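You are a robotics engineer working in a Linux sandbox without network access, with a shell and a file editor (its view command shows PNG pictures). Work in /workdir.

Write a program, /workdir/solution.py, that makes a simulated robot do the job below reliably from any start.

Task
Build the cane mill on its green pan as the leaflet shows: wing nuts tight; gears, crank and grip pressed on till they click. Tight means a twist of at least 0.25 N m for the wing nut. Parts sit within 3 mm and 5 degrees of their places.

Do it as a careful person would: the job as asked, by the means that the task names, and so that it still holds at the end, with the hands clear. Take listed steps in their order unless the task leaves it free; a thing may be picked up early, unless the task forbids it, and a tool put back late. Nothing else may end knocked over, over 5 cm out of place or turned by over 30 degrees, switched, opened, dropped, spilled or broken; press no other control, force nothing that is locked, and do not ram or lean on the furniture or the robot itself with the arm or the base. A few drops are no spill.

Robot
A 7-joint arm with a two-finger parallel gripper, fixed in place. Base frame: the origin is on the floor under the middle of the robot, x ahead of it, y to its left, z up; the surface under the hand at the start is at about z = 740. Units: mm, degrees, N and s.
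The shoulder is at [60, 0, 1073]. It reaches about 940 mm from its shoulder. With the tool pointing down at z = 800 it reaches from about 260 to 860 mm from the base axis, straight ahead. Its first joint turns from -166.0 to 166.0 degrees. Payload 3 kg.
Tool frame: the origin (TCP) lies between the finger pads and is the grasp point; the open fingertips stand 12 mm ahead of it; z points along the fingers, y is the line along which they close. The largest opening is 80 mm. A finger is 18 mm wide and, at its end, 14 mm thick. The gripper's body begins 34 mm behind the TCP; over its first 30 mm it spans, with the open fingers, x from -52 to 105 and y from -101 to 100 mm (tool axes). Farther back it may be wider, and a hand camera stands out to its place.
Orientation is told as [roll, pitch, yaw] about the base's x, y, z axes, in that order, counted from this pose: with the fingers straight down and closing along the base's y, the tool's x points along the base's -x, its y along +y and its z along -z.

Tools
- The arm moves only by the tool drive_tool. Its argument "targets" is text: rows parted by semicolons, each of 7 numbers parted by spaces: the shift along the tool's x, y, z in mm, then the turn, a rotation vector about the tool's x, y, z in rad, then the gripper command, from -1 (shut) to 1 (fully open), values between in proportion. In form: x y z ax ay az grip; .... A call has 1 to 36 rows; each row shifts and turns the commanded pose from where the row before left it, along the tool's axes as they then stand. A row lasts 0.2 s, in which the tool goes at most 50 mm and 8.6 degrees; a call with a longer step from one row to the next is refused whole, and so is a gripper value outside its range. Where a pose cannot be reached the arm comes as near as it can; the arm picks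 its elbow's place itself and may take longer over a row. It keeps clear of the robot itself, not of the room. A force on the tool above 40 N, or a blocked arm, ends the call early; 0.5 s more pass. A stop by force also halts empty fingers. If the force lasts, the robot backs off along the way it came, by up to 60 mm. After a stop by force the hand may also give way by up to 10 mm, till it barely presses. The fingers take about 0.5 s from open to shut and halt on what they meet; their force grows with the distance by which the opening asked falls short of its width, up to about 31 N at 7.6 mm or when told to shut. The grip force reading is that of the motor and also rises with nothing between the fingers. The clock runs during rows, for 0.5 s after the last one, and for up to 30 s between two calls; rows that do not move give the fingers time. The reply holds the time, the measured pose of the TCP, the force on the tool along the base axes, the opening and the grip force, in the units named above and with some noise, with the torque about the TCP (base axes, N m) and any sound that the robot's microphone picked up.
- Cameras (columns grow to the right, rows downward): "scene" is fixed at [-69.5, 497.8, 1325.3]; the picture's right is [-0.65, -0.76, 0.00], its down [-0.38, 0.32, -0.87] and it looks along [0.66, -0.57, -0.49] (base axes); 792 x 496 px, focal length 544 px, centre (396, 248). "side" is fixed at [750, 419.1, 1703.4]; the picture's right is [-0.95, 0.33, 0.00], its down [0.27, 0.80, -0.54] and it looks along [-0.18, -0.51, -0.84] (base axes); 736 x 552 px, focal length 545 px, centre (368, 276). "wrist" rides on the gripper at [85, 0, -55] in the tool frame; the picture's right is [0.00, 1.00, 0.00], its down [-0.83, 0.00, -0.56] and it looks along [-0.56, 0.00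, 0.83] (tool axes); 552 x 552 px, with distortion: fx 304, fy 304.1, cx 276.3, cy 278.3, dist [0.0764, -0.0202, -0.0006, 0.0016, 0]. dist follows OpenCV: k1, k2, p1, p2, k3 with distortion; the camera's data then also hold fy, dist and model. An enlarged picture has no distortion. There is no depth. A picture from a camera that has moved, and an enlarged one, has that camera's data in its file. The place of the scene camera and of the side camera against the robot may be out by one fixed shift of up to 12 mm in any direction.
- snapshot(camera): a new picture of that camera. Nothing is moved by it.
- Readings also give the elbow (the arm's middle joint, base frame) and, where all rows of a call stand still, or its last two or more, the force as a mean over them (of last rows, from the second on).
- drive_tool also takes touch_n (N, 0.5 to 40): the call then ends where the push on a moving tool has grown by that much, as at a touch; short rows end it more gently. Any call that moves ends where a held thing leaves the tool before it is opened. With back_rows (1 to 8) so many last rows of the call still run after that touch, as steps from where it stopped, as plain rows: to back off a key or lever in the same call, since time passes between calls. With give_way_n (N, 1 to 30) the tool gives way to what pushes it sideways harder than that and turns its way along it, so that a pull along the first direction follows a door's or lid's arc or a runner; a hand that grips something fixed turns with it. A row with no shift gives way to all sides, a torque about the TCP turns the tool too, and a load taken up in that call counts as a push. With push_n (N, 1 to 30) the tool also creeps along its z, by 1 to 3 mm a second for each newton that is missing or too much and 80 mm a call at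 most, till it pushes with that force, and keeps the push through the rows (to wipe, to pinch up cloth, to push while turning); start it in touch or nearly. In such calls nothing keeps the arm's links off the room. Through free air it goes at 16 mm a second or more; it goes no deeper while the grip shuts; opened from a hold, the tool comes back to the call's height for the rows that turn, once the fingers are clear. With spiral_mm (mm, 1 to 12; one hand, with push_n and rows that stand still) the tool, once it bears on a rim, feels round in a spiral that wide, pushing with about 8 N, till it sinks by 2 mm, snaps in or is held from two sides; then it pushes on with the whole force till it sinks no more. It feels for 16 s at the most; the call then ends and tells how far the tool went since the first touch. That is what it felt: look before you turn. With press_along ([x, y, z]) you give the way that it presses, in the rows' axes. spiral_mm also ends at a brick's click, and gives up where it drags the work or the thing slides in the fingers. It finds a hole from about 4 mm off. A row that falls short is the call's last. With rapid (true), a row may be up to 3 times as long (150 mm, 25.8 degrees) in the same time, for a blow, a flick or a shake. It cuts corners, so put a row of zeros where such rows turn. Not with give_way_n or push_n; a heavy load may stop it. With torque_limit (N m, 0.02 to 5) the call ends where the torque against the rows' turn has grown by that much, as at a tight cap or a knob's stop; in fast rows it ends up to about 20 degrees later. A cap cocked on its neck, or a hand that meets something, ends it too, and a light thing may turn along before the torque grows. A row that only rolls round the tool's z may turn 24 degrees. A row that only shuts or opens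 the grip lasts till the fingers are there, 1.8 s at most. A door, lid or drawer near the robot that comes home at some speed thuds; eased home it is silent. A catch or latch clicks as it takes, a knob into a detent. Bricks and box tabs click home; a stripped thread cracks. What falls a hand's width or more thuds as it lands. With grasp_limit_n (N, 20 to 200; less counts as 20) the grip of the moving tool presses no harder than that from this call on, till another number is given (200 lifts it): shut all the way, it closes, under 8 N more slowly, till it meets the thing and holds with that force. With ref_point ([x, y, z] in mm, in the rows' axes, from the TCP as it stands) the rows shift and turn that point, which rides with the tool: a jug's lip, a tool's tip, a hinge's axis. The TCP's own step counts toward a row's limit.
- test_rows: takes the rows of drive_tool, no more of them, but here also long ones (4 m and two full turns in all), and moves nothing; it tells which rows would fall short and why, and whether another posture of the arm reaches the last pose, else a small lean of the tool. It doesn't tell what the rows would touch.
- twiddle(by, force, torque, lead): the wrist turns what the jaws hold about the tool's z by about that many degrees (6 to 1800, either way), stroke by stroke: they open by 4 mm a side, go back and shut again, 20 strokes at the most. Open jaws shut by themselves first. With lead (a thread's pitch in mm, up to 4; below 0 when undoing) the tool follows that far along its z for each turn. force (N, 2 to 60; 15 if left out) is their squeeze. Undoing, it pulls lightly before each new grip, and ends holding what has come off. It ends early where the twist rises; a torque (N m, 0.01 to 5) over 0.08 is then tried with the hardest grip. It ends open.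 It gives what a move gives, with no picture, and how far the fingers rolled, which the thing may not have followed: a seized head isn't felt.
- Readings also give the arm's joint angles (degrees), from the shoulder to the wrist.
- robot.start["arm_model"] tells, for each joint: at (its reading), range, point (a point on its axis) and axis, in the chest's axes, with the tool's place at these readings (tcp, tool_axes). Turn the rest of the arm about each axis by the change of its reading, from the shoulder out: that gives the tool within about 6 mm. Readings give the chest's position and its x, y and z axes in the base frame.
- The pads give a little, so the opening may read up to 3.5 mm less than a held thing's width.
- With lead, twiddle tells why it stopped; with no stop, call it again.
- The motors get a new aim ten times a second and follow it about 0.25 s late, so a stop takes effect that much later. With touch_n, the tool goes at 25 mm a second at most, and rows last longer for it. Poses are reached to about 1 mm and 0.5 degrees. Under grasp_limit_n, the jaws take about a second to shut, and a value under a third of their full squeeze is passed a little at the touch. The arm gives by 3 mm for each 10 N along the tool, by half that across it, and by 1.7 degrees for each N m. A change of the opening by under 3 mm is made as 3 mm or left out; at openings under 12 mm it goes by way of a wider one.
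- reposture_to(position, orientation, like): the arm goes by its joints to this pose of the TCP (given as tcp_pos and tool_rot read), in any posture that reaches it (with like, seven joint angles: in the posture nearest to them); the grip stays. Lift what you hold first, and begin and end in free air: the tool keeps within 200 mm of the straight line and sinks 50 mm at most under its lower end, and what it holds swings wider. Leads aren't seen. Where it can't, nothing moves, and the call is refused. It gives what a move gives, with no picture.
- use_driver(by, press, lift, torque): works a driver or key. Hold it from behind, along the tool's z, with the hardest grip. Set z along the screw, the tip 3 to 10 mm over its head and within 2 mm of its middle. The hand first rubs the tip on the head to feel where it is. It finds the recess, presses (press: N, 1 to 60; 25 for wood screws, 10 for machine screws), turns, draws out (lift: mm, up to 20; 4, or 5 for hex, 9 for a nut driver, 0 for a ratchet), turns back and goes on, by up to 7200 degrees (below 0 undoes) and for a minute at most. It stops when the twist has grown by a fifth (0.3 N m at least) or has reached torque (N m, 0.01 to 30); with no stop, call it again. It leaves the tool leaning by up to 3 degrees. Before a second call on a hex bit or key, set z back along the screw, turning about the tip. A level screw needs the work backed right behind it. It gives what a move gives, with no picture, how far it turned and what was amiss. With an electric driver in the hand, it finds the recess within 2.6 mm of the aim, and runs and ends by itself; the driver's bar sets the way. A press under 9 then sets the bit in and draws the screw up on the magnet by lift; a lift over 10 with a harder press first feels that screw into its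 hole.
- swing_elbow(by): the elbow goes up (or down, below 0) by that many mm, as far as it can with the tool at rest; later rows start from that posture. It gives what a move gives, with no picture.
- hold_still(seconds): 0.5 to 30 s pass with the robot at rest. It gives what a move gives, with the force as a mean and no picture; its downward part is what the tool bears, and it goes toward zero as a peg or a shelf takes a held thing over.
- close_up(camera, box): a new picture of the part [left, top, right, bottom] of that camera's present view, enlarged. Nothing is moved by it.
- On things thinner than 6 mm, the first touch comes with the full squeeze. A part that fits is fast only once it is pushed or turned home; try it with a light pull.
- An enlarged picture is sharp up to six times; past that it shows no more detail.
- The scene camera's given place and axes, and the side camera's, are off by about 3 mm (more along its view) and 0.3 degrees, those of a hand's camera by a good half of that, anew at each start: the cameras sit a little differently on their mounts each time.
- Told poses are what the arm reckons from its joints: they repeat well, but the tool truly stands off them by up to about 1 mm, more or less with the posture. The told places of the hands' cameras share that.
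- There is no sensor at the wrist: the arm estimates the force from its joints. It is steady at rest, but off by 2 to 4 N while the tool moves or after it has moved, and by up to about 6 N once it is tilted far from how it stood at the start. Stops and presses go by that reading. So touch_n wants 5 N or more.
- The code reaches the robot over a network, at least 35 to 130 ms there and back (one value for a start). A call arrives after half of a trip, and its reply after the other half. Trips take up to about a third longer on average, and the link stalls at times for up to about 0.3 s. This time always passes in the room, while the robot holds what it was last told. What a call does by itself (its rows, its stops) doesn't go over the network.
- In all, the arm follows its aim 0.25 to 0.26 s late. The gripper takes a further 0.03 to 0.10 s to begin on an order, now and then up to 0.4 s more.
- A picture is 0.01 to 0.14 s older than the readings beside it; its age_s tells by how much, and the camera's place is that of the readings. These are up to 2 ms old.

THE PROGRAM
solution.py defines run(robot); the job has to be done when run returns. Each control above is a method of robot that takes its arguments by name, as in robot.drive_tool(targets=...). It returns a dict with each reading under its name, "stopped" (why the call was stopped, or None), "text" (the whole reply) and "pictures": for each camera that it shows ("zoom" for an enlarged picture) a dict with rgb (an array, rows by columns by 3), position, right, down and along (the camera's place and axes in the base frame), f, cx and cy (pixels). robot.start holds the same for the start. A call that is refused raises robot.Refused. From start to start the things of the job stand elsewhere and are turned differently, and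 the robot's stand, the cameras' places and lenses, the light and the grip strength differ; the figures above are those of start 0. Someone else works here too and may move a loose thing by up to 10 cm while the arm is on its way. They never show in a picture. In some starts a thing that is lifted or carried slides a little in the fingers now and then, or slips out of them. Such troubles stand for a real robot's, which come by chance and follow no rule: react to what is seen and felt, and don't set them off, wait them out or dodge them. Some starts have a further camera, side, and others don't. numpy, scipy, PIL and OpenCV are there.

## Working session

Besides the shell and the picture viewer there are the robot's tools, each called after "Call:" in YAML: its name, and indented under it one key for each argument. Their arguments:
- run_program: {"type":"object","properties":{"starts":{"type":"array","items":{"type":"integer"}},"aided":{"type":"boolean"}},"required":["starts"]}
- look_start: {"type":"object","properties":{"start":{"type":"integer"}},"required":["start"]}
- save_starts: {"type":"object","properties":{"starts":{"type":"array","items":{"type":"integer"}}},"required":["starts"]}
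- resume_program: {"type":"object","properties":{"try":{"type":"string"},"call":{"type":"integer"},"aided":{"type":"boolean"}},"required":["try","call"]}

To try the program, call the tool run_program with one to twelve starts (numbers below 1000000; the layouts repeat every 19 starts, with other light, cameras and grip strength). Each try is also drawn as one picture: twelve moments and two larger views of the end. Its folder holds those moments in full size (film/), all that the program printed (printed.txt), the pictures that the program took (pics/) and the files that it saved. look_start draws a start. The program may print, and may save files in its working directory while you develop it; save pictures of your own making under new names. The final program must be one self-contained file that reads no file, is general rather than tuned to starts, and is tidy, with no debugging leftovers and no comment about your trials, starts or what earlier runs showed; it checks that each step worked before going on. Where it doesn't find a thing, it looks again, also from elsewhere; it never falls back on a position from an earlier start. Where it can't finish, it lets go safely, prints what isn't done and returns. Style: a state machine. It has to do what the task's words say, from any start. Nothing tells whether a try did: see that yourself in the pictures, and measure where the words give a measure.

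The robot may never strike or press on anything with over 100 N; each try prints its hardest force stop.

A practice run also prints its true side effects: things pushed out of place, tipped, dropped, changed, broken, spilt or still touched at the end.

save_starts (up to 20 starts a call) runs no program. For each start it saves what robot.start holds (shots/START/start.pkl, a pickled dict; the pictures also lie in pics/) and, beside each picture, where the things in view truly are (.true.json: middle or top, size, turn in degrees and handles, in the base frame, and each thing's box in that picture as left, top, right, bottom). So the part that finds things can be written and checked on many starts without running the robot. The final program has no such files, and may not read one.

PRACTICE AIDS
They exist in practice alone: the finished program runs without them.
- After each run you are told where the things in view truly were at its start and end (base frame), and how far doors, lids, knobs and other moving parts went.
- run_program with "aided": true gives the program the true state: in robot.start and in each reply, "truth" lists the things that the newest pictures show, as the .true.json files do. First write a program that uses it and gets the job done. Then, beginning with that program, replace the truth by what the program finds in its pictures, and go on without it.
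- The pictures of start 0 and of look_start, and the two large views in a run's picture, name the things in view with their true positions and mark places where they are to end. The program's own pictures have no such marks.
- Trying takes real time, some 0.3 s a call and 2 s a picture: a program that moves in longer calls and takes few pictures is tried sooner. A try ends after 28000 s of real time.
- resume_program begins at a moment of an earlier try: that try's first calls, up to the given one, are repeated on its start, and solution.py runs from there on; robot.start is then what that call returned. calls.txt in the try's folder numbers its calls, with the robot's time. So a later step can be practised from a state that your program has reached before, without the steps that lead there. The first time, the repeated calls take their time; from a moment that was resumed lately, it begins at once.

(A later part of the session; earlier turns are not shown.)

```bash
cd /workdir && cat src/40_arm.py src/50_scene.py src/55_steps.py
```

```text
# ---------------------------------------------------------------- the arm

class Kinematics:
    """The arm's joints, worked for many poses at once."""

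    def __init__(self, start):
        model = start["arm_model"]
        chest = pose(np.array(start["chest axes"], float).T, start["chest position"])
        self.rest = np.radians(model["at"])
        self.low, self.high = np.radians(model["range"]).T
        self.points = carry(chest, model["point"])
        self.axes = unit(np.array(model["axis"]) @ chest[:3, :3].T)
        self.tool = chest @ pose(np.array(model["tool_axes"]).T, model["tcp"])

    def forward(self, q):
        """The points and axes of the joints, and the tool's pose."""
        R, p = np.tile(np.eye(3), (len(q), 1, 1)), np.zeros((len(q), 3))
        points, axes = [], []
        for point, axis, by in zip(self.points, self.axes, (q - self.rest).T):
            points.append(R @ point + p)
            axes.append(R @ axis)
            K = np.cross(np.eye(3), axis)
            R = R @ (np.eye(3) + np.sin(by)[:, None, None] * K + (1 - np.cos(by))[:, None, None] * (K @ K))
            p = points[-1] - R @ point
        T = np.tile(np.eye(4), (len(q), 1, 1))
        T[:, :3, :3], T[:, :3, 3] = R @ self.tool[:3, :3], R @ self.tool[:3, 3] + p
        return np.stack(points, 1), np.stack(axes, 1), T

    def _converge(self, goals, q, pull, rounds=40):
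        """Joint angles near q for the goals, whether they reach them, and how freely the tool moves there."""
        q, lever = q.copy(), 200.0
        middle, half = (self.low + self.high)[:6] / 2, (self.high - self.low)[:6] / 2
        for i in range(rounds):
            points, axes, T = self.forward(q)
            pointing = T[:, :3, 2]
            error = np.hstack([goals[:, :3, 3] - T[:, :3, 3], lever * (goals[:, :3, 2] - pointing)])
            J = np.concatenate([np.cross(axes, T[:, None, :3, 3] - points),
                                lever * np.cross(axes, pointing[:, None])], 2)[:, :6]
            normal = J @ J.transpose(0, 2, 1)
            drift = -0.4 * ((q[:, :6] - middle) / half) ** 9 - q[:, :6] * (0, 0, 0.3, 0, 0.05, 0)
            drift *= pull * (i < rounds - 10)
            left = error - np.einsum("nij,ni->nj", J, drift)
            damping = (20 + 0.1 * np.sum(error ** 2, 1))[:, None, None] * np.eye(6)
            step = drift + np.linalg.solve(normal + damping, J @ left[..., None])[..., 0]
            q[:, :6] = np.clip(q[:, :6] + np.clip(step, -0.3, 0.3), self.low[:6], self.high[:6])
        roll = np.arctan2(np.sum(goals[:, :3, 0] * T[:, :3, 1], 1), np.sum(goals[:, :3, 0] * T[:, :3, 0], 1))
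        centre = (self.low[6] + self.high[6]) / 2
        q[:, 6] = centre + (q[:, 6] + roll - centre + np.pi) % (2 * np.pi) - np.pi
        return q, np.linalg.norm(error, axis=1) < 1.0, np.sqrt(np.abs(np.linalg.eigvalsh(normal)[:, 1]))

    def _strain(self, q, reached, freedom):
        """How awkward each posture is; infinite where it is of no use."""
        margin = np.degrees(np.minimum(q - self.low, self.high - q)).min(1)
        strain = (np.abs(q[:, 2]) + 0.3 * np.abs(q[:, 4]) + np.maximum(0, 20 - margin) / 10
                  + np.maximum(0, 70 - freedom) / 25)
        return np.where(reached & (margin > 4) & (q[:, 3] > math.radians(31)), strain, np.inf)

    def solve(self, goals):
        """The easiest posture for each tool pose, and its strain."""
        goals = np.asarray(goals).reshape(-1, 4, 4)
        seeds = np.radians([[0, 20, 0, 105, 0, 55, 0], [-20, 20, 30, 105, 70, 60, 0], [20, 20, -30, 105, -70, 60, 0]])
        q = np.tile(seeds, (len(goals), 1))
        q[:, 0] += np.repeat(np.arctan2(goals[:, 1, 3], goals[:, 0, 3] - self.points[0, 0]), len(seeds))
        q, reached, freedom = self._converge(np.repeat(goals, len(seeds), 0), q, 1.0)
        strain = self._strain(q, reached, freedom).reshape(len(goals), -1)
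        best = strain.argmin(1)
        return q[np.arange(len(goals)) * len(seeds) + best], strain.min(1)

    @staticmethod
    def track(postures, coarseness=1):
        """The postures passed on the way through the given ones, in steps that move the hand only a little."""
        track = [postures[0][None]]
        for a, b in zip(postures[:-1], postures[1:]):
            count = int(np.abs((b - a) * (900, 900, 600, 600, 400, 400, 330)).sum() / (20 * coarseness)) + 2
            track.append(a + np.linspace(0, 1, count)[1:, None] * (b - a))
        return np.vstack(track)

    def follow(self, goals, q, leap=1.2):
        """The postures that the arm passes into from q on a short straight way, and their strain."""
        after, reached, freedom = self._converge(np.asarray(goals).reshape(-1, 4, 4), q, 0.2, 24)
        return after, self._strain(after, reached & (np.abs(after - q).max(1) < leap), freedom)


class Arm:
    """The robot's controls, worked in poses, and what it last read."""

    def __init__(self, robot):
        self.robot = robot
        self.kinematics = Kinematics(robot.start)
        self.correction = np.eye(4)
        self.asked, self.sounds = OPEN, ""
        self._read(robot.start)
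        self.lens = robot.start["pictures"]["wrist"]
        self.mount = inverse(self.tool) @ Picture(self.lens).told

    def _read(self, reply, aim=None):
        self.reply, self.stopped = reply, reply.get("stopped")
        self.tool = tool_pose(reply["tcp_pos"], *reply["tool_rot"][::-1])
        self.posture = np.radians(reply["joint angles"])
        self.opening = reply["grip_width"]
        self.sounds += f" {reply.get('heard', '')}"
        self.force, self.torque = np.array(reply["contact_force"]), np.array(reply["ft_torque"])
        distance, degrees = (np.inf, np.inf) if aim is None or self.stopped else gap(aim, self.tool)
        self.aim = aim if distance < 1.3 and degrees < 0.8 else self.tool
        return distance < 4 and degrees < 2

    @property
    def clicked(self):
        """Whether something has clicked home, and not popped off again, since the sounds were cleared."""
        return self.sounds.rfind("snap") > self.sounds.rfind("pop")

    def _drive(self, poses, **options):
        """Runs one row for each pose; tells whether the tool got to the last."""
        steps = [unscrew(inverse(a) @ b) for a, b in zip([self.aim] + poses[:-1], poses)]
        rows = "; ".join(" ".join(f"{v:.4f}" for v in (*step, self.asked / 40 - 1)) for step in steps)
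        return self._read(self.robot.drive_tool(targets=rows, **options), poses[-1])

    def line(self, goal, speed=150.0, **options):
        """Moves the tool straight to the goal (speed in mm/s); tells whether it got there."""
        distance, degrees = gap(self.aim, goal)
        count = int(max(distance / (0.2 * speed), degrees / 8)) + 1
        start, spin = self.aim, unscrew(inverse(self.aim) @ goal)[3:]
        poses = [pose((start @ screw(np.r_[0, 0, 0, t * spin]))[:3, :3], (1 - t) * start[:3, 3] + t * goal[:3, 3])
                 for t in np.arange(1, count + 1) / count]
        return all(self._drive(poses[i:i + 36], **options) for i in range(0, count, 36))

    def roll(self, degrees, pace=20.0, sink=0.0, **options):
        """Turns the tool about its own axis (pace in degrees a row); tells whether it got all the way."""
        count = math.ceil(abs(degrees) / pace)
        return self._drive([self.aim @ turn(Z, t * degrees) @ shift(0, 0, t * sink)
                            for t in np.arange(1, count + 1) / count], **options)

    def stay(self, rows=2, **options):
        return self._drive([self.aim] * rows, **options)

    def grip(self, opening):
        self.asked = float(np.clip(opening, 0, OPEN))
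        self.stay(1)

    def repose(self, goal, posture):
        """Takes the tool along the way on which the joints turn evenly to the posture; tells whether it got there."""
        fine, way = self.kinematics.forward(self.kinematics.track([self.posture, posture], 0.3))[2], [self.aim]
        for T, following in zip(fine, [*fine[1:], goal]):
            distance, degrees = gap(way[-1], following)
            if distance > 44 or degrees > 8:
                way.append(T)
        way.append(goal)
        arrived = all(self._drive(way[i:i + 36]) for i in range(1, len(way), 36))
        if self.stopped or arrived and np.abs(self.posture - posture).max() < math.radians(10):
            return arrived
        log("  posture", arrived, np.degrees(self.posture), np.degrees(posture), gap(self.tool, goal))
        angles = Rotation.from_matrix(goal[:3, :3] @ POINTING_DOWN).as_euler("xyz", degrees=True)
        try:
            return self._read(self.robot.reposture_to(position=goal[:3, 3].tolist(), orientation=angles.tolist(),
                                                      like=np.degrees(posture).tolist()), goal)
        except self.robot.Refused:
            return arrived

    def photo(self, points=None):
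        """A picture from the hand's camera: all it sees, or enlarged around the points.

        The camera's place is reckoned from the tool's, so that what is seen and where the hand goes agree.
        """
        size = self.lens["rgb"].shape[0]
        corner, side = np.zeros(2), size
        if points is not None:
            local = carry(inverse(self.tool @ self.mount), points)
            flat = np.clip(local[:, :2] / np.maximum(local[:, 2:], 5), -1, 1)
            spread = np.sum(flat ** 2, 1, keepdims=True)
            flat *= 1 + self.lens["dist"][0] * spread + self.lens["dist"][1] * spread ** 2
            pixels = np.clip(flat * self.lens["f"] + (self.lens["cx"], self.lens["cy"]), 0, size)
            side = int(np.clip(np.ptp(pixels, axis=0).max() * 1.15 + 24, size / 6, size))
            corner = np.clip((pixels.min(0) + pixels.max(0) - side) / 2, 0, size - side)
        reply = self.robot.close_up(camera="wrist", box=[int(v) for v in (*corner, *(corner + side))])
        data = dict(reply["pictures"]["zoom"], position=(self.tool @ self.mount)[:3, 3])
        return Picture(data, self.tool, self.opening, self.correction)


# ---------------------------------------------------------------- what stands where

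class Thing:
    def __init__(self, kind, T):
        self.kind, self.shape, self.pose = kind, kind.shape, T
        self.fitted = kind in (BASE, LEAFLET)
        self.picture, self.clear = None, False

    @property
    def middle(self):
        return carry(self.pose, self.shape.middle)

    @property
    def corners(self):
        return carry(self.pose, self.shape.corners)

    @property
    def marks(self):
        """A few points spread over the thing."""
        skin = self.shape.skin(max(4, self.shape.radius // 5))
        return carry(self.pose, skin[::len(skin) // 40 + 1])


class Scene:
    """The things found so far, the one in the hand, the table, and the spots where things were lost from sight."""

    def __init__(self):
        self.things, self.held, self.in_hand, self.lost = [], None, None, []
        self.floor, self.table = TABLE_Z, np.zeros((0, 1, 2), np.float32)

    def of(self, kind):
        return [t for t in self.things if t.kind is kind]

    def loose(self, kind):
        return [t for t in self.of(kind) if not t.fitted]

    def missing(self):
        return [kind for kind in KINDS if len(self.of(kind)) < kind.count]

    def unexplained(self, colour, spot):
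        """Whether a thing of the colour is missing, and no known thing is at the spot."""
        return (any(kind.colour == colour for kind in self.missing())
                and all(t.shape.distance(carry(inverse(t.pose), spot[None]))[0] > 8 for t in self.things if t.kind.colour == colour and not t.fitted))

    def near_mill(self, point):
        return BASE.shape.distance(carry(inverse(self.mill), np.r_[point[:2], self.floor + 20][None]))[0] < 60

    def forget(self, thing):
        self.things.remove(thing)
        self.lost.append((thing.kind, np.r_[thing.middle[:2], self.floor + 20]))

    @property
    def mill(self):
        return self.of(BASE)[0].pose

    def support(self, point):
        """Height of the table, or of the peg board, under the point."""
        on_board = any(t.shape.solids[0].distance(carry(inverse(t.pose), point) * (1, 1, 0) + Z) < 0 for t in self.of(BOARD))
        return self.floor + BOARD_HEIGHT * on_board

    def cloud(self, skip, fine=True):
        """Points on everything but the skipped thing and the one in the hand."""
        spacing = {True: 4, False: 12}[fine]
        skins = [carry(t.pose, t.shape.skin(max(spacing, t.shape.radius // 25)))
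                 for t in self.things if t is not skip and t is not self.held]
        points = np.vstack(skins + [np.zeros((0, 3))])
        return points[points[:, 2] > self.floor + 3]

    def in_the_way(self, picture, skip=None):
        """The shapes that may hide something in the picture."""
        shapes = [(t.shape, t.pose) for t in self.things if t is not skip
                  and (t.middle - picture.eye) @ picture.camera[:3, 2] > 0]
        return shapes + [(hand_shape(round(picture.opening)), picture.tool)]

    def extend_table(self, points):
        self.table = cv2.convexHull(np.vstack([self.table, points[:, None, :2].astype(np.float32)]))

    def on_table(self, point):
        """How far inside the table's edge the point is."""
        return cv2.pointPolygonTest(self.table, (float(point[0]), float(point[1])), True)


# ---------------------------------------------------------------- the leaflet's steps

class Step:
    """One part and its place in the mill.

    entry is the height above the seat at which the part first meets what takes it, stop the height to which
    it slides freely, and drop the height at which it is let go. fussiness tells how much a leaning hand matters.
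    A part that is pressed on has a shoulder (the opening and the height at which the fingertips bear on it),
    and goes on a shaft (the step that brought the shaft, and the shaft's tip in that part's frame).
    """

    def __init__(self, kind, at, entry, stop=0.0, drop=0.0, aside=0.0, fussiness=1.0, shoulder=None, shaft=None):
        self.kind, self.seat, self.entry, self.stop, self.drop = kind, shift(*at), entry, stop, drop
        self.aside, self.fussiness, self.shoulder, self.shaft = aside, fussiness, shoulder, shaft
        self.rests = kind.rests[1:] if kind in (DRIVE_ROLLER, SIDE_ROLLER) else kind.rests[:3]
        self.spins = np.array(ALL_ROUND if kind is NUT or not kind.fold else
                              [turn(Z, 360 * k / kind.fold) for k in range(kind.fold)])
        self.tries = self.detours = self.searches = 0
        self.thing = self.stages = None


def leaflet_steps():
    sides = (-1, 1)
    pressed = functools.partial(Step, stop=2.5, fussiness=3)
    drive = Step(DRIVE_ROLLER, (0, 0, 42.5), 12)
    rollers = [Step(SIDE_ROLLER, (side * BUSHING_X, 0, 42.5), 12, aside=side * 8) for side in sides]
    crank = pressed(CRANK, (0, 0, 185.8), 22, shoulder=(18, 22), shaft=(drive, (0, 0, 165)))
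    return [Step(STRAINER, (0, RING_Y, 30), 12), drive, *rollers,
            *[Step(SLEEVE, (side * STUD_X, 0, 40), 136, drop=10) for side in sides],
            Step(BRIDGE, (0, 0, 136), 72, fussiness=2),
            *[Step(NUT, (side * STUD_X, 0, 155.7), 20, stop=8.5) for side in sides],
            pressed(BRASS_GEAR, (0, 0, 157.2), 50, shoulder=(31, 10), shaft=(drive, (0, 0, 165))),
            *[pressed(STEEL_GEAR, (side * BUSHING_X, 0, 157.2), 25, shoulder=(31, 10), shaft=(roller, (0, 0, 140)))
              for side, roller in zip(sides, rollers)],
            crank, pressed(GRIP, (PIN_X, 0, 197.6), 30, shoulder=(0, 58), shaft=(crank, (PIN_X, 0, 42)))]
```

```bash
cd /workdir && cat src/60_planning.py
```

```text
# ---------------------------------------------------------------- planning

STAND_OFF = 70.0
BACK_OFF = 45.0
LIFT = 35.0
HOVER = 22.0
TRAVEL_ROOM = 22.0
REGRASP = 3.0

SKEWS = sorted(itertools.product((0, 15, -15, 30, -30, 42, -42), (0, 7, -7, 14, -14)),
               key=lambda skew: np.abs(skew) @ (1, 1.5))

# grasp is the tool's pose and slew the turn that the closing fingers give the thing, both in the thing's frame;
# span is the gap that the fingers need, width what is left of it, and drag a shift over the table instead of a lift.
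Move = collections.namedtuple("Move", "cost grasp posture span width slew drag", defaults=[np.eye(4), None])
TAKING = [lambda tools: raised(tools, LIFT), lambda tools: tools @ shift(0, 0, -STAND_OFF)]


def tilts(tools):
    return np.degrees(np.arccos(np.clip(-tools[:, 2, 2], -1, 1)))


class Planner:
    """Chooses grasps, places and ways that the arm can reach and that keep the hand off everything."""

    def __init__(self, arm, scene):
        self.arm, self.scene, self.kinematics = arm, scene, arm.kinematics

    def room(self, tools, postures, widths, play, skip):
        """Clearance of the arm and the hand's body, and of the fingers, at each tool pose."""
        low, high = tools[:, :3, 3].min(0), tools[:, :3, 3].max(0)
        points = self.scene.cloud(skip)
        points = points[np.all((points > low - 210) & (points < high + 210), 1)]
        body, fingers = hand_clearance(tools, widths, play, points)
        body_height, finger_height = hand_height(tools, widths + play)
        joints, axes, _ = self.kinematics.forward(postures)
        balls = np.stack([joints[:, 5] - back * axes[:, 4] + aside * axes[:, 5] for back, aside, _ in FOREARM]
                         + [tools[:, :3, 3] - back * tools[:, :3, 2] for back in (170, 235)], 1)
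        links = balls[..., 2] - self.scene.floor
        coarse = self.scene.cloud(skip, False)
        if len(coarse):
            links = np.minimum(links, cKDTree(coarse).query(balls, distance_upper_bound=100)[0])
        links -= np.r_[FOREARM[:, 2], 60, 60]
        body = np.minimum.reduce([body, body_height - self.scene.floor, links.min(1)])
        return body, np.minimum(fingers, finger_height - self.scene.floor)

    def opening(self, tool, posture, width, skip):
        """How wide the fingers may open around a thing of this width."""
        fingers = self.room(tool[None], posture[None], np.array([width + 8]), 16, skip)[1][0]
        return min(OPEN, width + (20 if fingers > 1 else 9))

    def rate(self, tools, widths, skip, ways):
        """Cost and posture of gripping at each tool pose; ways are the straight moves made from there."""
        cost, postures = np.full(len(tools), np.inf), np.zeros((len(tools), 7))
        body, fingers = hand_height(tools, widths + 8)
        i = np.flatnonzero((body > self.scene.floor + 3) & (fingers > self.scene.floor + 0.7))
        if len(i):
            postures[i], cost[i] = self.kinematics.solve(tools[i])
        for way in ways:
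            i = np.flatnonzero(np.isfinite(cost))
            if len(i):
                cost[i] = np.maximum(cost[i], self.kinematics.follow(way(tools[i]), postures[i])[1])
        i = np.flatnonzero(np.isfinite(cost))
        if len(i):
            body, fingers = self.room(tools[i], postures[i], widths[i], 8, skip)
            cost[i] = np.where((body > 3) & (fingers > 0.7), 0.5 * cost[i] + np.maximum(0, 15 - body) / 8
                               + np.maximum(0, 6 - fingers) / 10, np.inf)
        return cost, postures

    def rate_places(self, thing, tools, widths, lift, memory):
        """Cost and posture of letting go at each tool pose; the rows go with the widths."""
        shape = tools.shape[:2]
        tools, widths = tools.reshape(-1, 4, 4), np.repeat(widths, shape[1])
        keys = [(np.round(t[:3] * (20, 20, 20, 1)).astype(int).tobytes(), w) for t, w in zip(tools, widths)]
        new = list({key: i for i, key in enumerate(keys) if key not in memory}.values())
        if new:
            ways = [lambda t: shift(0, 0, lift) @ t, lambda t: t @ shift(0, 0, -BACK_OFF)]
            memory.update(zip((keys[i] for i in new), zip(*self.rate(tools[new], widths[new], thing, ways))))
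        cost, postures = zip(*(memory[key] for key in keys))
        return np.reshape(cost, shape), np.reshape(postures, (*shape, 7))

    @staticmethod
    def twist(kind, T, tools):
        """The torque (N mm) with which the thing's weight tries to turn it between the pads; infinite if it would roll."""
        torque = kind.weight * np.cross(carry(T, kind.centre) - tools[:, :3, 3] - PAD_MIDDLE * tools[:, :3, 2], Z)
        return np.where(np.abs(torque @ T[:3, 2]) < 78, np.abs(np.sum(torque * tools[:, :3, 1], 1)), np.inf)

    def effort(self, kind, T, grasps, fussiness):
        """Reluctance to hold the thing at T with each grasp: for the hand's lean and the weight's leverage."""
        tools = T @ grasps
        cost = fussiness * (tilts(tools) / 45) ** 2 + self.twist(kind, T, tools) / 80 + 3 * np.abs(tools[:, 2, 1])
        return np.where(tilts(tools) < 100, cost, np.inf)

    @staticmethod
    def shunned(grasps, avoid):
        """Reluctance to use grasps that resemble those which have failed."""
        return sum(3 * np.exp(-np.linalg.norm((grasps - failed)[:, :3] * (2, 2, 2, 0.1), axis=(1, 2))) for failed in avoid)

    def best_move(self, thing, extra, settle, avoid, limit=np.inf):
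        """The cheapest grasp by which the thing can be taken and put somewhere.

        extra is the least further cost of each of its grasps; settle(grasps, widths) gives the cost of reach and room.
        """
        grasps, widths, reluctance = thing.kind.grasps
        least = reluctance + self.effort(thing.kind, thing.pose, grasps, 0.8) + extra + self.shunned(grasps, avoid)
        body, fingers = hand_height(thing.pose @ grasps, widths + 8)
        least[(body < self.scene.floor + 3) | (fingers < self.scene.floor + 0.7)] = np.inf
        order, best = np.argsort(least), None
        for first in range(0, len(order), 130):
            batch = order[first:first + 130]
            batch = batch[least[batch] + 0.3 < limit]
            if not len(batch):
                break
            take, postures = self.rate(thing.pose @ grasps[batch], widths[batch], thing, TAKING)
            for some in np.array_split(np.argsort(least[batch] + take), 6):
                some = some[least[batch[some]] + take[some] + 0.3 < limit]
                if len(some):
                    i = batch[some]
                    total = least[i] - extra[i] + take[some] + settle(grasps[i], widths[i])
                    k = total.argmin()
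                    if total[k] < limit:
                        limit = total[k]
                        best = Move(limit, grasps[i[k]], postures[some[k]], widths[i[k]], widths[i[k]])
        return best

    def fitting_effort(self, step, grasps):
        """Cost of fitting the step's part with each grasp, for each way up, before reach and room are counted."""
        off_axis = np.linalg.norm(grasps[:, :2, 3] + PAD_MIDDLE * grasps[:, :2, 2], axis=1) / 25 if step.shoulder else 0
        efforts = [self.effort(step.kind, self.scene.mill @ step.seat @ flip, grasps, step.fussiness) for flip in step.kind.flips]
        return np.where(np.abs(grasps[:, 2, 1]) < 0.3, np.array(efforts) + off_axis, np.inf)

    def settle_in_mill(self, thing, step, grasps, widths, memory):
        """For each grasp the cost, the place and the posture of the best way to fit the thing."""
        kind, rows = step.kind, np.arange(len(grasps))
        efforts = self.fitting_effort(step, grasps)
        places = self.scene.mill @ step.seat @ step.spins @ np.array(kind.flips)[efforts.argmin(0), None]
        cost, postures = self.rate_places(thing, raised(places, step.drop) @ grasps[:, None], widths,
                                          step.entry - step.drop + HOVER, memory)
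        best = cost.argmin(1)
        return cost[rows, best] + efforts.min(0), places[rows, best], postures[rows, best]

    def table_effort(self, kind, T, grasps, widths):
        """Cost of holding the thing at T, just over a bare table, with each grasp."""
        body, fingers = hand_height(T @ grasps, widths + 8)
        return np.where((body > 1) & (fingers > 0.7), self.effort(kind, T, grasps, 0.8), np.inf)

    def stages(self, thing, step):
        """The poses in which the step's part can be let go on the table, each with the cost still to come
        and the tool pose of the next take."""
        kind = step.kind
        grasps, widths, reluctance = kind.grasps
        rests, landings, leans = zip(*[(i, T, lean) for i, rest in enumerate(step.rests)
                                       for outcome, T, lean in kind.landings if outcome is rest])
        take = np.array([self.table_effort(kind, rest, grasps, widths) for rest in step.rests]) + reluctance
        put = np.array([self.table_effort(kind, raised(T, 2), grasps, widths) for T in landings])
        easy = self.fitting_effort(step, grasps).min(0) + reluctance < 8
        onward = np.full(len(grasps), np.inf)
        onward[easy] = self.settle_in_mill(thing, step, grasps[easy], widths[easy], {})[0]
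        for _ in range(4):
            to_come = (take + onward).min(1)[list(rests)] + REGRASP + np.array(leans) / 40
            onward = np.minimum(onward, (put + to_come[:, None]).min(0))
        takes = np.array(step.rests) @ grasps[(take + onward).argmin(1)]
        return np.array(landings), np.minimum(to_come, 50), takes[list(rests)]

    def spot_cost(self, thing, spots):
        """How cramped, hard to reach or close to the table's edge each spot would be for the thing."""
        edge = np.array([self.scene.on_table(p) for p in spots])
        room = cKDTree(self.scene.cloud(thing, False)[:, :2]).query(spots[:, :2])[0] - thing.shape.radius
        return (np.maximum(0, 110 - room) / 20 + np.abs(np.linalg.norm(spots[:, :2], axis=1) - 520) / 100
                + sum(np.linalg.norm((spots - end)[:, :2], axis=1) for end in (thing.middle, self.scene.mill[:3, 3])) / 350
                + np.maximum(0, 160 - edge) / 50 + 100 * (edge < 40 + thing.shape.radius)), room

    def free_spots(self, thing, count=4):
        """Easily reached spots on the table with room around them."""
        spots = np.array([(r * math.cos(a), r * math.sin(a), self.scene.floor) for r in range(400, 720, 30)
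                          for a in np.radians(np.arange(-110, 111, 4))])
        cost, room = self.spot_cost(thing, spots)
        cost[room < 10] += 100
        chosen = []
        for _ in range(count):
            chosen.append(spots[cost.argmin()])
            cost[np.linalg.norm(spots - chosen[-1], axis=1) < 110] += 50
        return chosen

    def staging_effort(self, thing, step, grasps, widths):
        """Cost of going by each of the step's stages with each grasp, before reach and room are counted."""
        step.stages = step.stages or self.stages(thing, step)
        return np.array([self.table_effort(thing.kind, raised(T, 2), grasps, widths) + to_come + step.detours
                         for T, to_come, _ in zip(*step.stages)])

    def settle_on_table(self, thing, step, spots, grasps, widths, memory):
        """For each grasp the cost, the place and the posture of the best way to lay the thing down."""
        efforts, rows = self.staging_effort(thing, step, grasps, widths), np.arange(len(grasps))
        landings, _, takes = (column[efforts.argmin(0), None] for column in step.stages)
        turns = np.array([pose(at=spot) @ turn(Z, yaw) for spot in spots for yaw in range(0, 360, 45)])
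        places = turns @ landings
        cost, postures = self.rate_places(thing, raised(places, 3) @ grasps[:, None], widths, LIFT, memory)
        cost += np.minimum(self.rate_places(thing, raised(turns @ takes, 3), 0 * widths + 30, LIFT, memory)[0], 3)
        cost += np.repeat(np.arange(len(spots)), 8) * 0.3
        best = cost.argmin(1)
        return cost[rows, best] + efforts.min(0), places[rows, best], postures[rows, best]

    def detour(self, thing, step, avoid, limit=np.inf):
        """The best move that lays the thing on a free spot, on its way into the mill."""
        grasps, widths, _ = thing.kind.grasps
        spots, memory = self.free_spots(thing), {}
        return self.best_move(thing, self.staging_effort(thing, step, grasps, widths).min(0),
                              lambda *holds: self.settle_on_table(thing, step, spots, *holds, memory)[0], avoid, limit)

    def transfer(self, thing, step, avoid):
        """The best next move for the thing, and whether it ends in the mill rather than on the table."""
        memory = {}
        move = self.best_move(thing, self.fitting_effort(step, thing.kind.grasps[0]).min(0),
                              lambda *holds: self.settle_in_mill(thing, step, *holds, memory)[0], avoid)
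        if move and move.cost < REGRASP + 2:
            return move, True
        detour = self.detour(thing, step, avoid, move.cost if move else np.inf)
        return (detour, False) if detour else (move, True)

    def destination(self, step, in_mill):
        """The place and posture for the thing as it sits in the hand: in the mill, or else on the table."""
        thing = self.scene.held
        holds = inverse(self.scene.in_hand)[None], np.array([self.arm.opening])
        if in_mill:
            cost, places, postures = self.settle_in_mill(thing, step, *holds, {})
        else:
            cost, places, postures = self.settle_on_table(thing, step, self.free_spots(thing), *holds, {})
        return (places[0], postures[0]) if np.isfinite(cost[0]) else None

    # ---- getting a thing out of a tight or distant spot

    def within_reach(self, thing, T):
        """Whether the thing could be taken squarely if it lay at T."""
        kept, thing.pose = thing.pose, T
        move = self.best_move(thing, np.zeros(len(thing.kind.grasps[0])), lambda *holds: 0, ())
        thing.pose = kept
        return move is not None

    def shut_in(self, steps):
        """The loose parts that could not be taken at their turn, when the steps before them are done."""
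        scene, kept, found = self.scene, self.scene.things, {}
        scene.things = list(kept)
        for step, following in zip(steps, steps[1:] + [None]):
            if following is None or following.kind is not step.kind:
                found.update({thing: step for thing in scene.loose(step.kind) if not self.within_reach(thing, thing.pose)})
                scene.things = [thing for thing in scene.things if thing not in scene.loose(step.kind)]
            scene.things.append(Thing(step.kind, scene.mill @ step.seat))
            scene.things[-1].fitted = True
        scene.things = kept
        return found

    def rough_takes(self, thing, avoid):
        """Moves whose fingers straddle the thing, ever more askew."""
        grasps, widths, reluctance = thing.kind.rough_grasps
        pads = thing.pose @ grasps @ shift(0, 0, PAD_MIDDLE)
        level = (np.abs(pads[:, 2, 1]) < 0.2) & (tilts(pads) < 70)
        pads, widths, own = pads[level], widths[level], carry(thing.pose, thing.shape.skin(2.5))

        def seen_from(tools):
            return (own @ tools[:, :3, :3] - tools[:, None, :3, 3] @ tools[:, :3, :3]).transpose(2, 0, 1)

        for yaw, roll in SKEWS:
            askew = pads @ turn(X, roll)
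            askew[:, :3, :3] = turn(Z, yaw)[:3, :3] @ askew[:, :3, :3]
            tools = askew @ shift(0, 0, -PAD_MIDDLE)
            x, y, z = seen_from(tools)
            spans = 2 * np.where((np.abs(x) < 10) & (z < 12), np.abs(y), 0).max(1)
            tools[:, 2, 3] += np.maximum(0, self.scene.floor + 1.5 - hand_height(tools, spans + 8)[1])
            x, y, z = seen_from(tools)
            caught = np.where((np.abs(x) < 8) & (z < 5), y, 0)
            i = np.flatnonzero((spans < OPEN - 7) & (np.minimum(caught.max(1), -caught.min(1)) > 0.4 * widths)
                               & (hand_clearance(tools, spans + 8, 0, own, 4)[0] > 2))
            cost, postures = self.rate(tools[i], spans[i], thing, TAKING)
            takes = inverse(thing.pose) @ tools[i]
            cost += reluctance[level][i] / TUG + tilts(tools[i]) / 45 + np.where(self.shunned(takes, avoid) > 1, np.inf, 0)
            for k in np.argsort(cost)[:min(3, np.isfinite(cost).sum())]:
                slew = inverse(thing.pose) @ askew[i[k]] @ inverse(pads[i[k]]) @ thing.pose
                yield Move(cost[k], takes[k], postures[k], spans[i[k]], widths[i[k]], slew)

    def rescue(self, thing, avoid):
        """A rough move that drags the thing to where it can be taken squarely, or else lifts it."""
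        rays = np.array([[pose(at=carry(turn(Z, a), r * X)) for r in range(0, 140, 15)] for a in range(0, 360, 20)])
        shifts = rays.reshape(-1, 4, 4)
        wanted = min(4, self.thing_room(thing, thing.pose[None])[0] - 1)
        for move in self.rough_takes(thing, avoid):
            tool, slewed = thing.pose @ move.grasp, thing.pose @ move.slew
            postures, strain = self.kinematics.follow(shifts @ tool, np.tile(move.posture, (len(shifts), 1)))
            body, fingers = self.room(shifts @ tool, postures, np.full(len(shifts), move.span), 8, thing)
            free = np.isfinite(strain) & (body > 3) & (fingers > 0.7) & (self.thing_room(thing, shifts @ slewed) > wanted)
            ends = rays[:, 4::4][np.minimum.accumulate(free.reshape(rays.shape[:2]), 1)[:, 5::4]]
            if len(ends):
                lying = raised(thing.kind.settled(slewed), self.scene.floor)
                cost = self.spot_cost(thing, thing.middle + ends[:, :3, 3])[0]
                for end in ends[np.argsort(cost)[:min(5, np.sum(cost < 100))]]:
                    if self.within_reach(thing, end @ lying):
                        return move._replace(drag=end)
            if free[0] and self.twist(thing.kind, slewed, tool[None])[0] < 70:
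                return move
        return None

    # ---- ways through free air

    def thing_room(self, thing, poses):
        """Clearance of the thing from the others, at each pose."""
        shape, points, room = thing.shape, self.scene.cloud(thing), []
        for T in poses:
            near = points[np.linalg.norm(points - carry(T, shape.middle), axis=1) < shape.radius + 30]
            room.append(shape.distance(carry(inverse(T), near)).min(initial=30))
        return np.array(room)

    def passing_room(self, tools, postures):
        """Clearance of the arm, the hand and what it holds, at each tool pose."""
        scene = self.scene
        rooms = list(self.room(tools, postures, np.full(len(tools), self.arm.opening), 0, None))
        if scene.held:
            poses = tools @ scene.in_hand
            heights = (poses[:, 2, :3] @ scene.held.shape.corners.T).min(1) + poses[:, 2, 3] - scene.floor
            rooms += [self.thing_room(scene.held, poses), heights]
        return np.min(rooms, 0)

    def tightest(self, stops):
        """By how much a way keeps the wanted room (less near its ends), and on which leg, in which posture, least so."""
        postures = [self.arm.posture] + [posture for _, posture in stops]
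        legs = [self.kinematics.track(leg, 1.6) for leg in zip(postures, postures[1:])]
        track = np.vstack(legs)
        tools = self.kinematics.forward(track)[2]
        room, wanted = self.passing_room(tools, track), np.full(len(tools), TRAVEL_ROOM)
        for end in (0, -1):
            away = np.linalg.norm(tools[:, :3, 3] - tools[end, :3, 3], axis=1)
            wanted = np.minimum(wanted, room[end] - 0.25 * abs(room[end]) - 1 + 0.12 * away)
        worst = (room - wanted).argmin()
        leg = np.searchsorted(np.cumsum([len(leg) for leg in legs]), worst, "right")
        return (room - wanted)[worst], leg, (tools[worst], track[worst])

    def bent(self, stops, bends):
        """The way with its tightest passage moved up and toward the robot, by the best of the bends."""
        _, leg, (tool, posture) = self.tightest(stops)
        ways = [stops[:leg] + self.lifted(tool, posture, tool[2, 3] + up, inward) + stops[leg:] for up, inward in bends]
        return max(ways, key=lambda way: self.tightest(way)[0])

    def lifted(self, tool, posture, level, inward):
        """The pose raised to the level and drawn toward the robot, farther if it is out of reach."""
        toward = unit(tool[:3, 3] * (-1, -1, 0))
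        poses = np.array([pose(at=toward * (inward + more) + Z * max(0, level - tool[2, 3])) @ tool
                          for more in (0, 30, 60, 120, 200)])
        postures, strain = self.kinematics.follow(poses, np.tile(posture, (len(poses), 1)), 2.4)
        usable = np.flatnonzero(np.isfinite(strain))
        return [(poses[usable[0]], postures[usable[0]])] if len(usable) else []

    def low_ways(self, goal, posture):
        """Ways that keep a carried thing close over the table, and raise it only beside the goal."""
        here = self.arm.tool, self.arm.posture
        offsets = np.array([carry(turn(Z, a), (r, 0, 0)) for r in (110, 160, 210, 270) for a in range(0, 360, 20)])
        feet = goal[:3, 3] + offsets
        cost = (np.linalg.norm((feet - here[0][:3, 3])[:, :2], axis=1) + 2.5 * np.linalg.norm(offsets, axis=1)
                + 3 * np.maximum(0, np.abs(np.linalg.norm(feet[:, :2], axis=1) - 480) - 90))
        tops = np.array([pose(at=offset) @ goal for offset in offsets[np.argsort(cost)[:36]]])
        top_postures, strain = self.kinematics.follow(tops, np.tile(posture, (len(tops), 1)))
        for level in here[0][2, 3] + np.array([0, 30, 70]):
            start = self.lifted(*here, level, 0) if level > here[0][2, 3] else []
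            if level > goal[2, 3] - 60:
                yield start + (self.lifted(goal, posture, level, 0) if level > goal[2, 3] + 10 else []) + [(goal, posture)]
            else:
                lows = raised(tops, level - goal[2, 3])
                low_postures, low_strain = self.kinematics.follow(lows, top_postures)
                clear = np.isfinite(strain + low_strain) & (self.passing_room(lows, low_postures) > TRAVEL_ROOM)
                for i in np.flatnonzero(clear)[:8:3]:
                    yield start + [(lows[i], low_postures[i]), (tops[i], top_postures[i]), (goal, posture)]

    def high_ways(self, goal, posture):
        """Ways that rise, cross over and come down, the lowest first."""
        here = self.arm.tool, self.arm.posture
        low, high = sorted((here[0][2, 3], goal[2, 3]))
        top = max(high, self.scene.floor + 200)
        for level, inward in [(low, 0), (low + 50, 0), (high, 0), (high + 50, 0), (top + 50, 0), (top + 110, 0),
                              (top + 110, 120), (top + 190, 0), (top + 260, 120)]:
            yield [stop for end in (here, (goal, posture)) if level > end[0][2, 3] + 10 or inward
                   for stop in self.lifted(*end, level, inward)] + [(goal, posture)]

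    def route(self, goal, posture):
        """The stops of the lowest way to the goal that keeps clear, or of the clearest one."""
        choices = [(self.low_ways, ((0, 70), (0, 140), (40, 0), (30, 210)))] * bool(self.scene.held)
        for ways, bends in choices + [(self.high_ways, ((60, 0), (130, 0), (60, 120), (0, -80)))]:
            tried = []
            for stops in ways(goal, posture):
                tried.append((self.tightest(stops)[0], stops))
                if tried[-1][0] >= 0:
                    return stops
            for _, stops in sorted(tried, key=lambda way: -way[0])[:3]:
                for _ in range(3):
                    stops = self.bent(stops, bends)
                    tried.append((self.tightest(stops)[0], stops))
                    if tried[-1][0] >= 0:
                        return stops
        log("  no clear route", max(t[0] for t in tried))
        return max(tried, key=lambda way: way[0])[1]

    def travel(self, goal, near):
        """Moves through free air to the goal, in a posture near the given one; tells whether it got there."""
        postures, strain = self.kinematics.follow(goal, near[None])
        if np.isinf(strain[0]):
            postures, strain = self.kinematics.solve(goal)
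        return np.isfinite(strain[0]) and all(self.arm.repose(*stop) for stop in self.route(goal, postures[0]))

    def viewpoint(self, targets, distance, toward=-Z, unlike=(), skip=None):
        """A tool pose and posture from which the camera sees the targets, looking nearly toward a direction."""
        turns = np.array([tool_pose((0, 0, 0), yaw, pitch, roll) for yaw in range(0, 360, 30)
                          for pitch in (-20, -5, 10, 22, 34) for roll in (-22, 0, 22)])
        looks = (turns @ self.arm.mount)[:, :3, 2]
        tools = np.tile(turns, (3, 1, 1))
        further = np.repeat([0, 70, 150], len(turns))
        looks = np.tile(looks, (3, 1))
        eyes = targets.mean(0) - looks * (distance + further)[:, None]
        tools[:, :3, 3] = eyes - (tools @ self.arm.mount)[:, :3, 3]
        cost = np.degrees(np.arccos(np.clip(looks @ unit(toward), -1, 1))) / 20 + further / 70
        for look in unlike:
            cost += 4 * np.maximum(0, 1 - np.degrees(np.arccos(np.clip(looks @ look, -1, 1))) / 40)
        postures, strain = self.kinematics.solve(tools)
        cost += strain + np.abs(postures - self.arm.posture).max(1) / 2
        order = [i for i in np.argsort(cost)[:60] if np.isfinite(cost[i])]
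        if not order:
            return None
        room = np.minimum(*self.room(tools[order], postures[order], np.full(len(order), OPEN), 0, None))
        order = np.array(order)[room > TRAVEL_ROOM][:20]
        for i in order:
            hidden = np.zeros(len(targets), bool)
            for thing in self.scene.things:
                if thing is not skip:
                    back = inverse(thing.pose)
                    hidden |= thing.shape.hides(carry(back, targets), carry(back, eyes[i]))
            cost[i] += 6 * hidden.mean()
        best = min(order, key=lambda i: cost[i], default=None)
        return None if best is None else (tools[best], postures[best])
```

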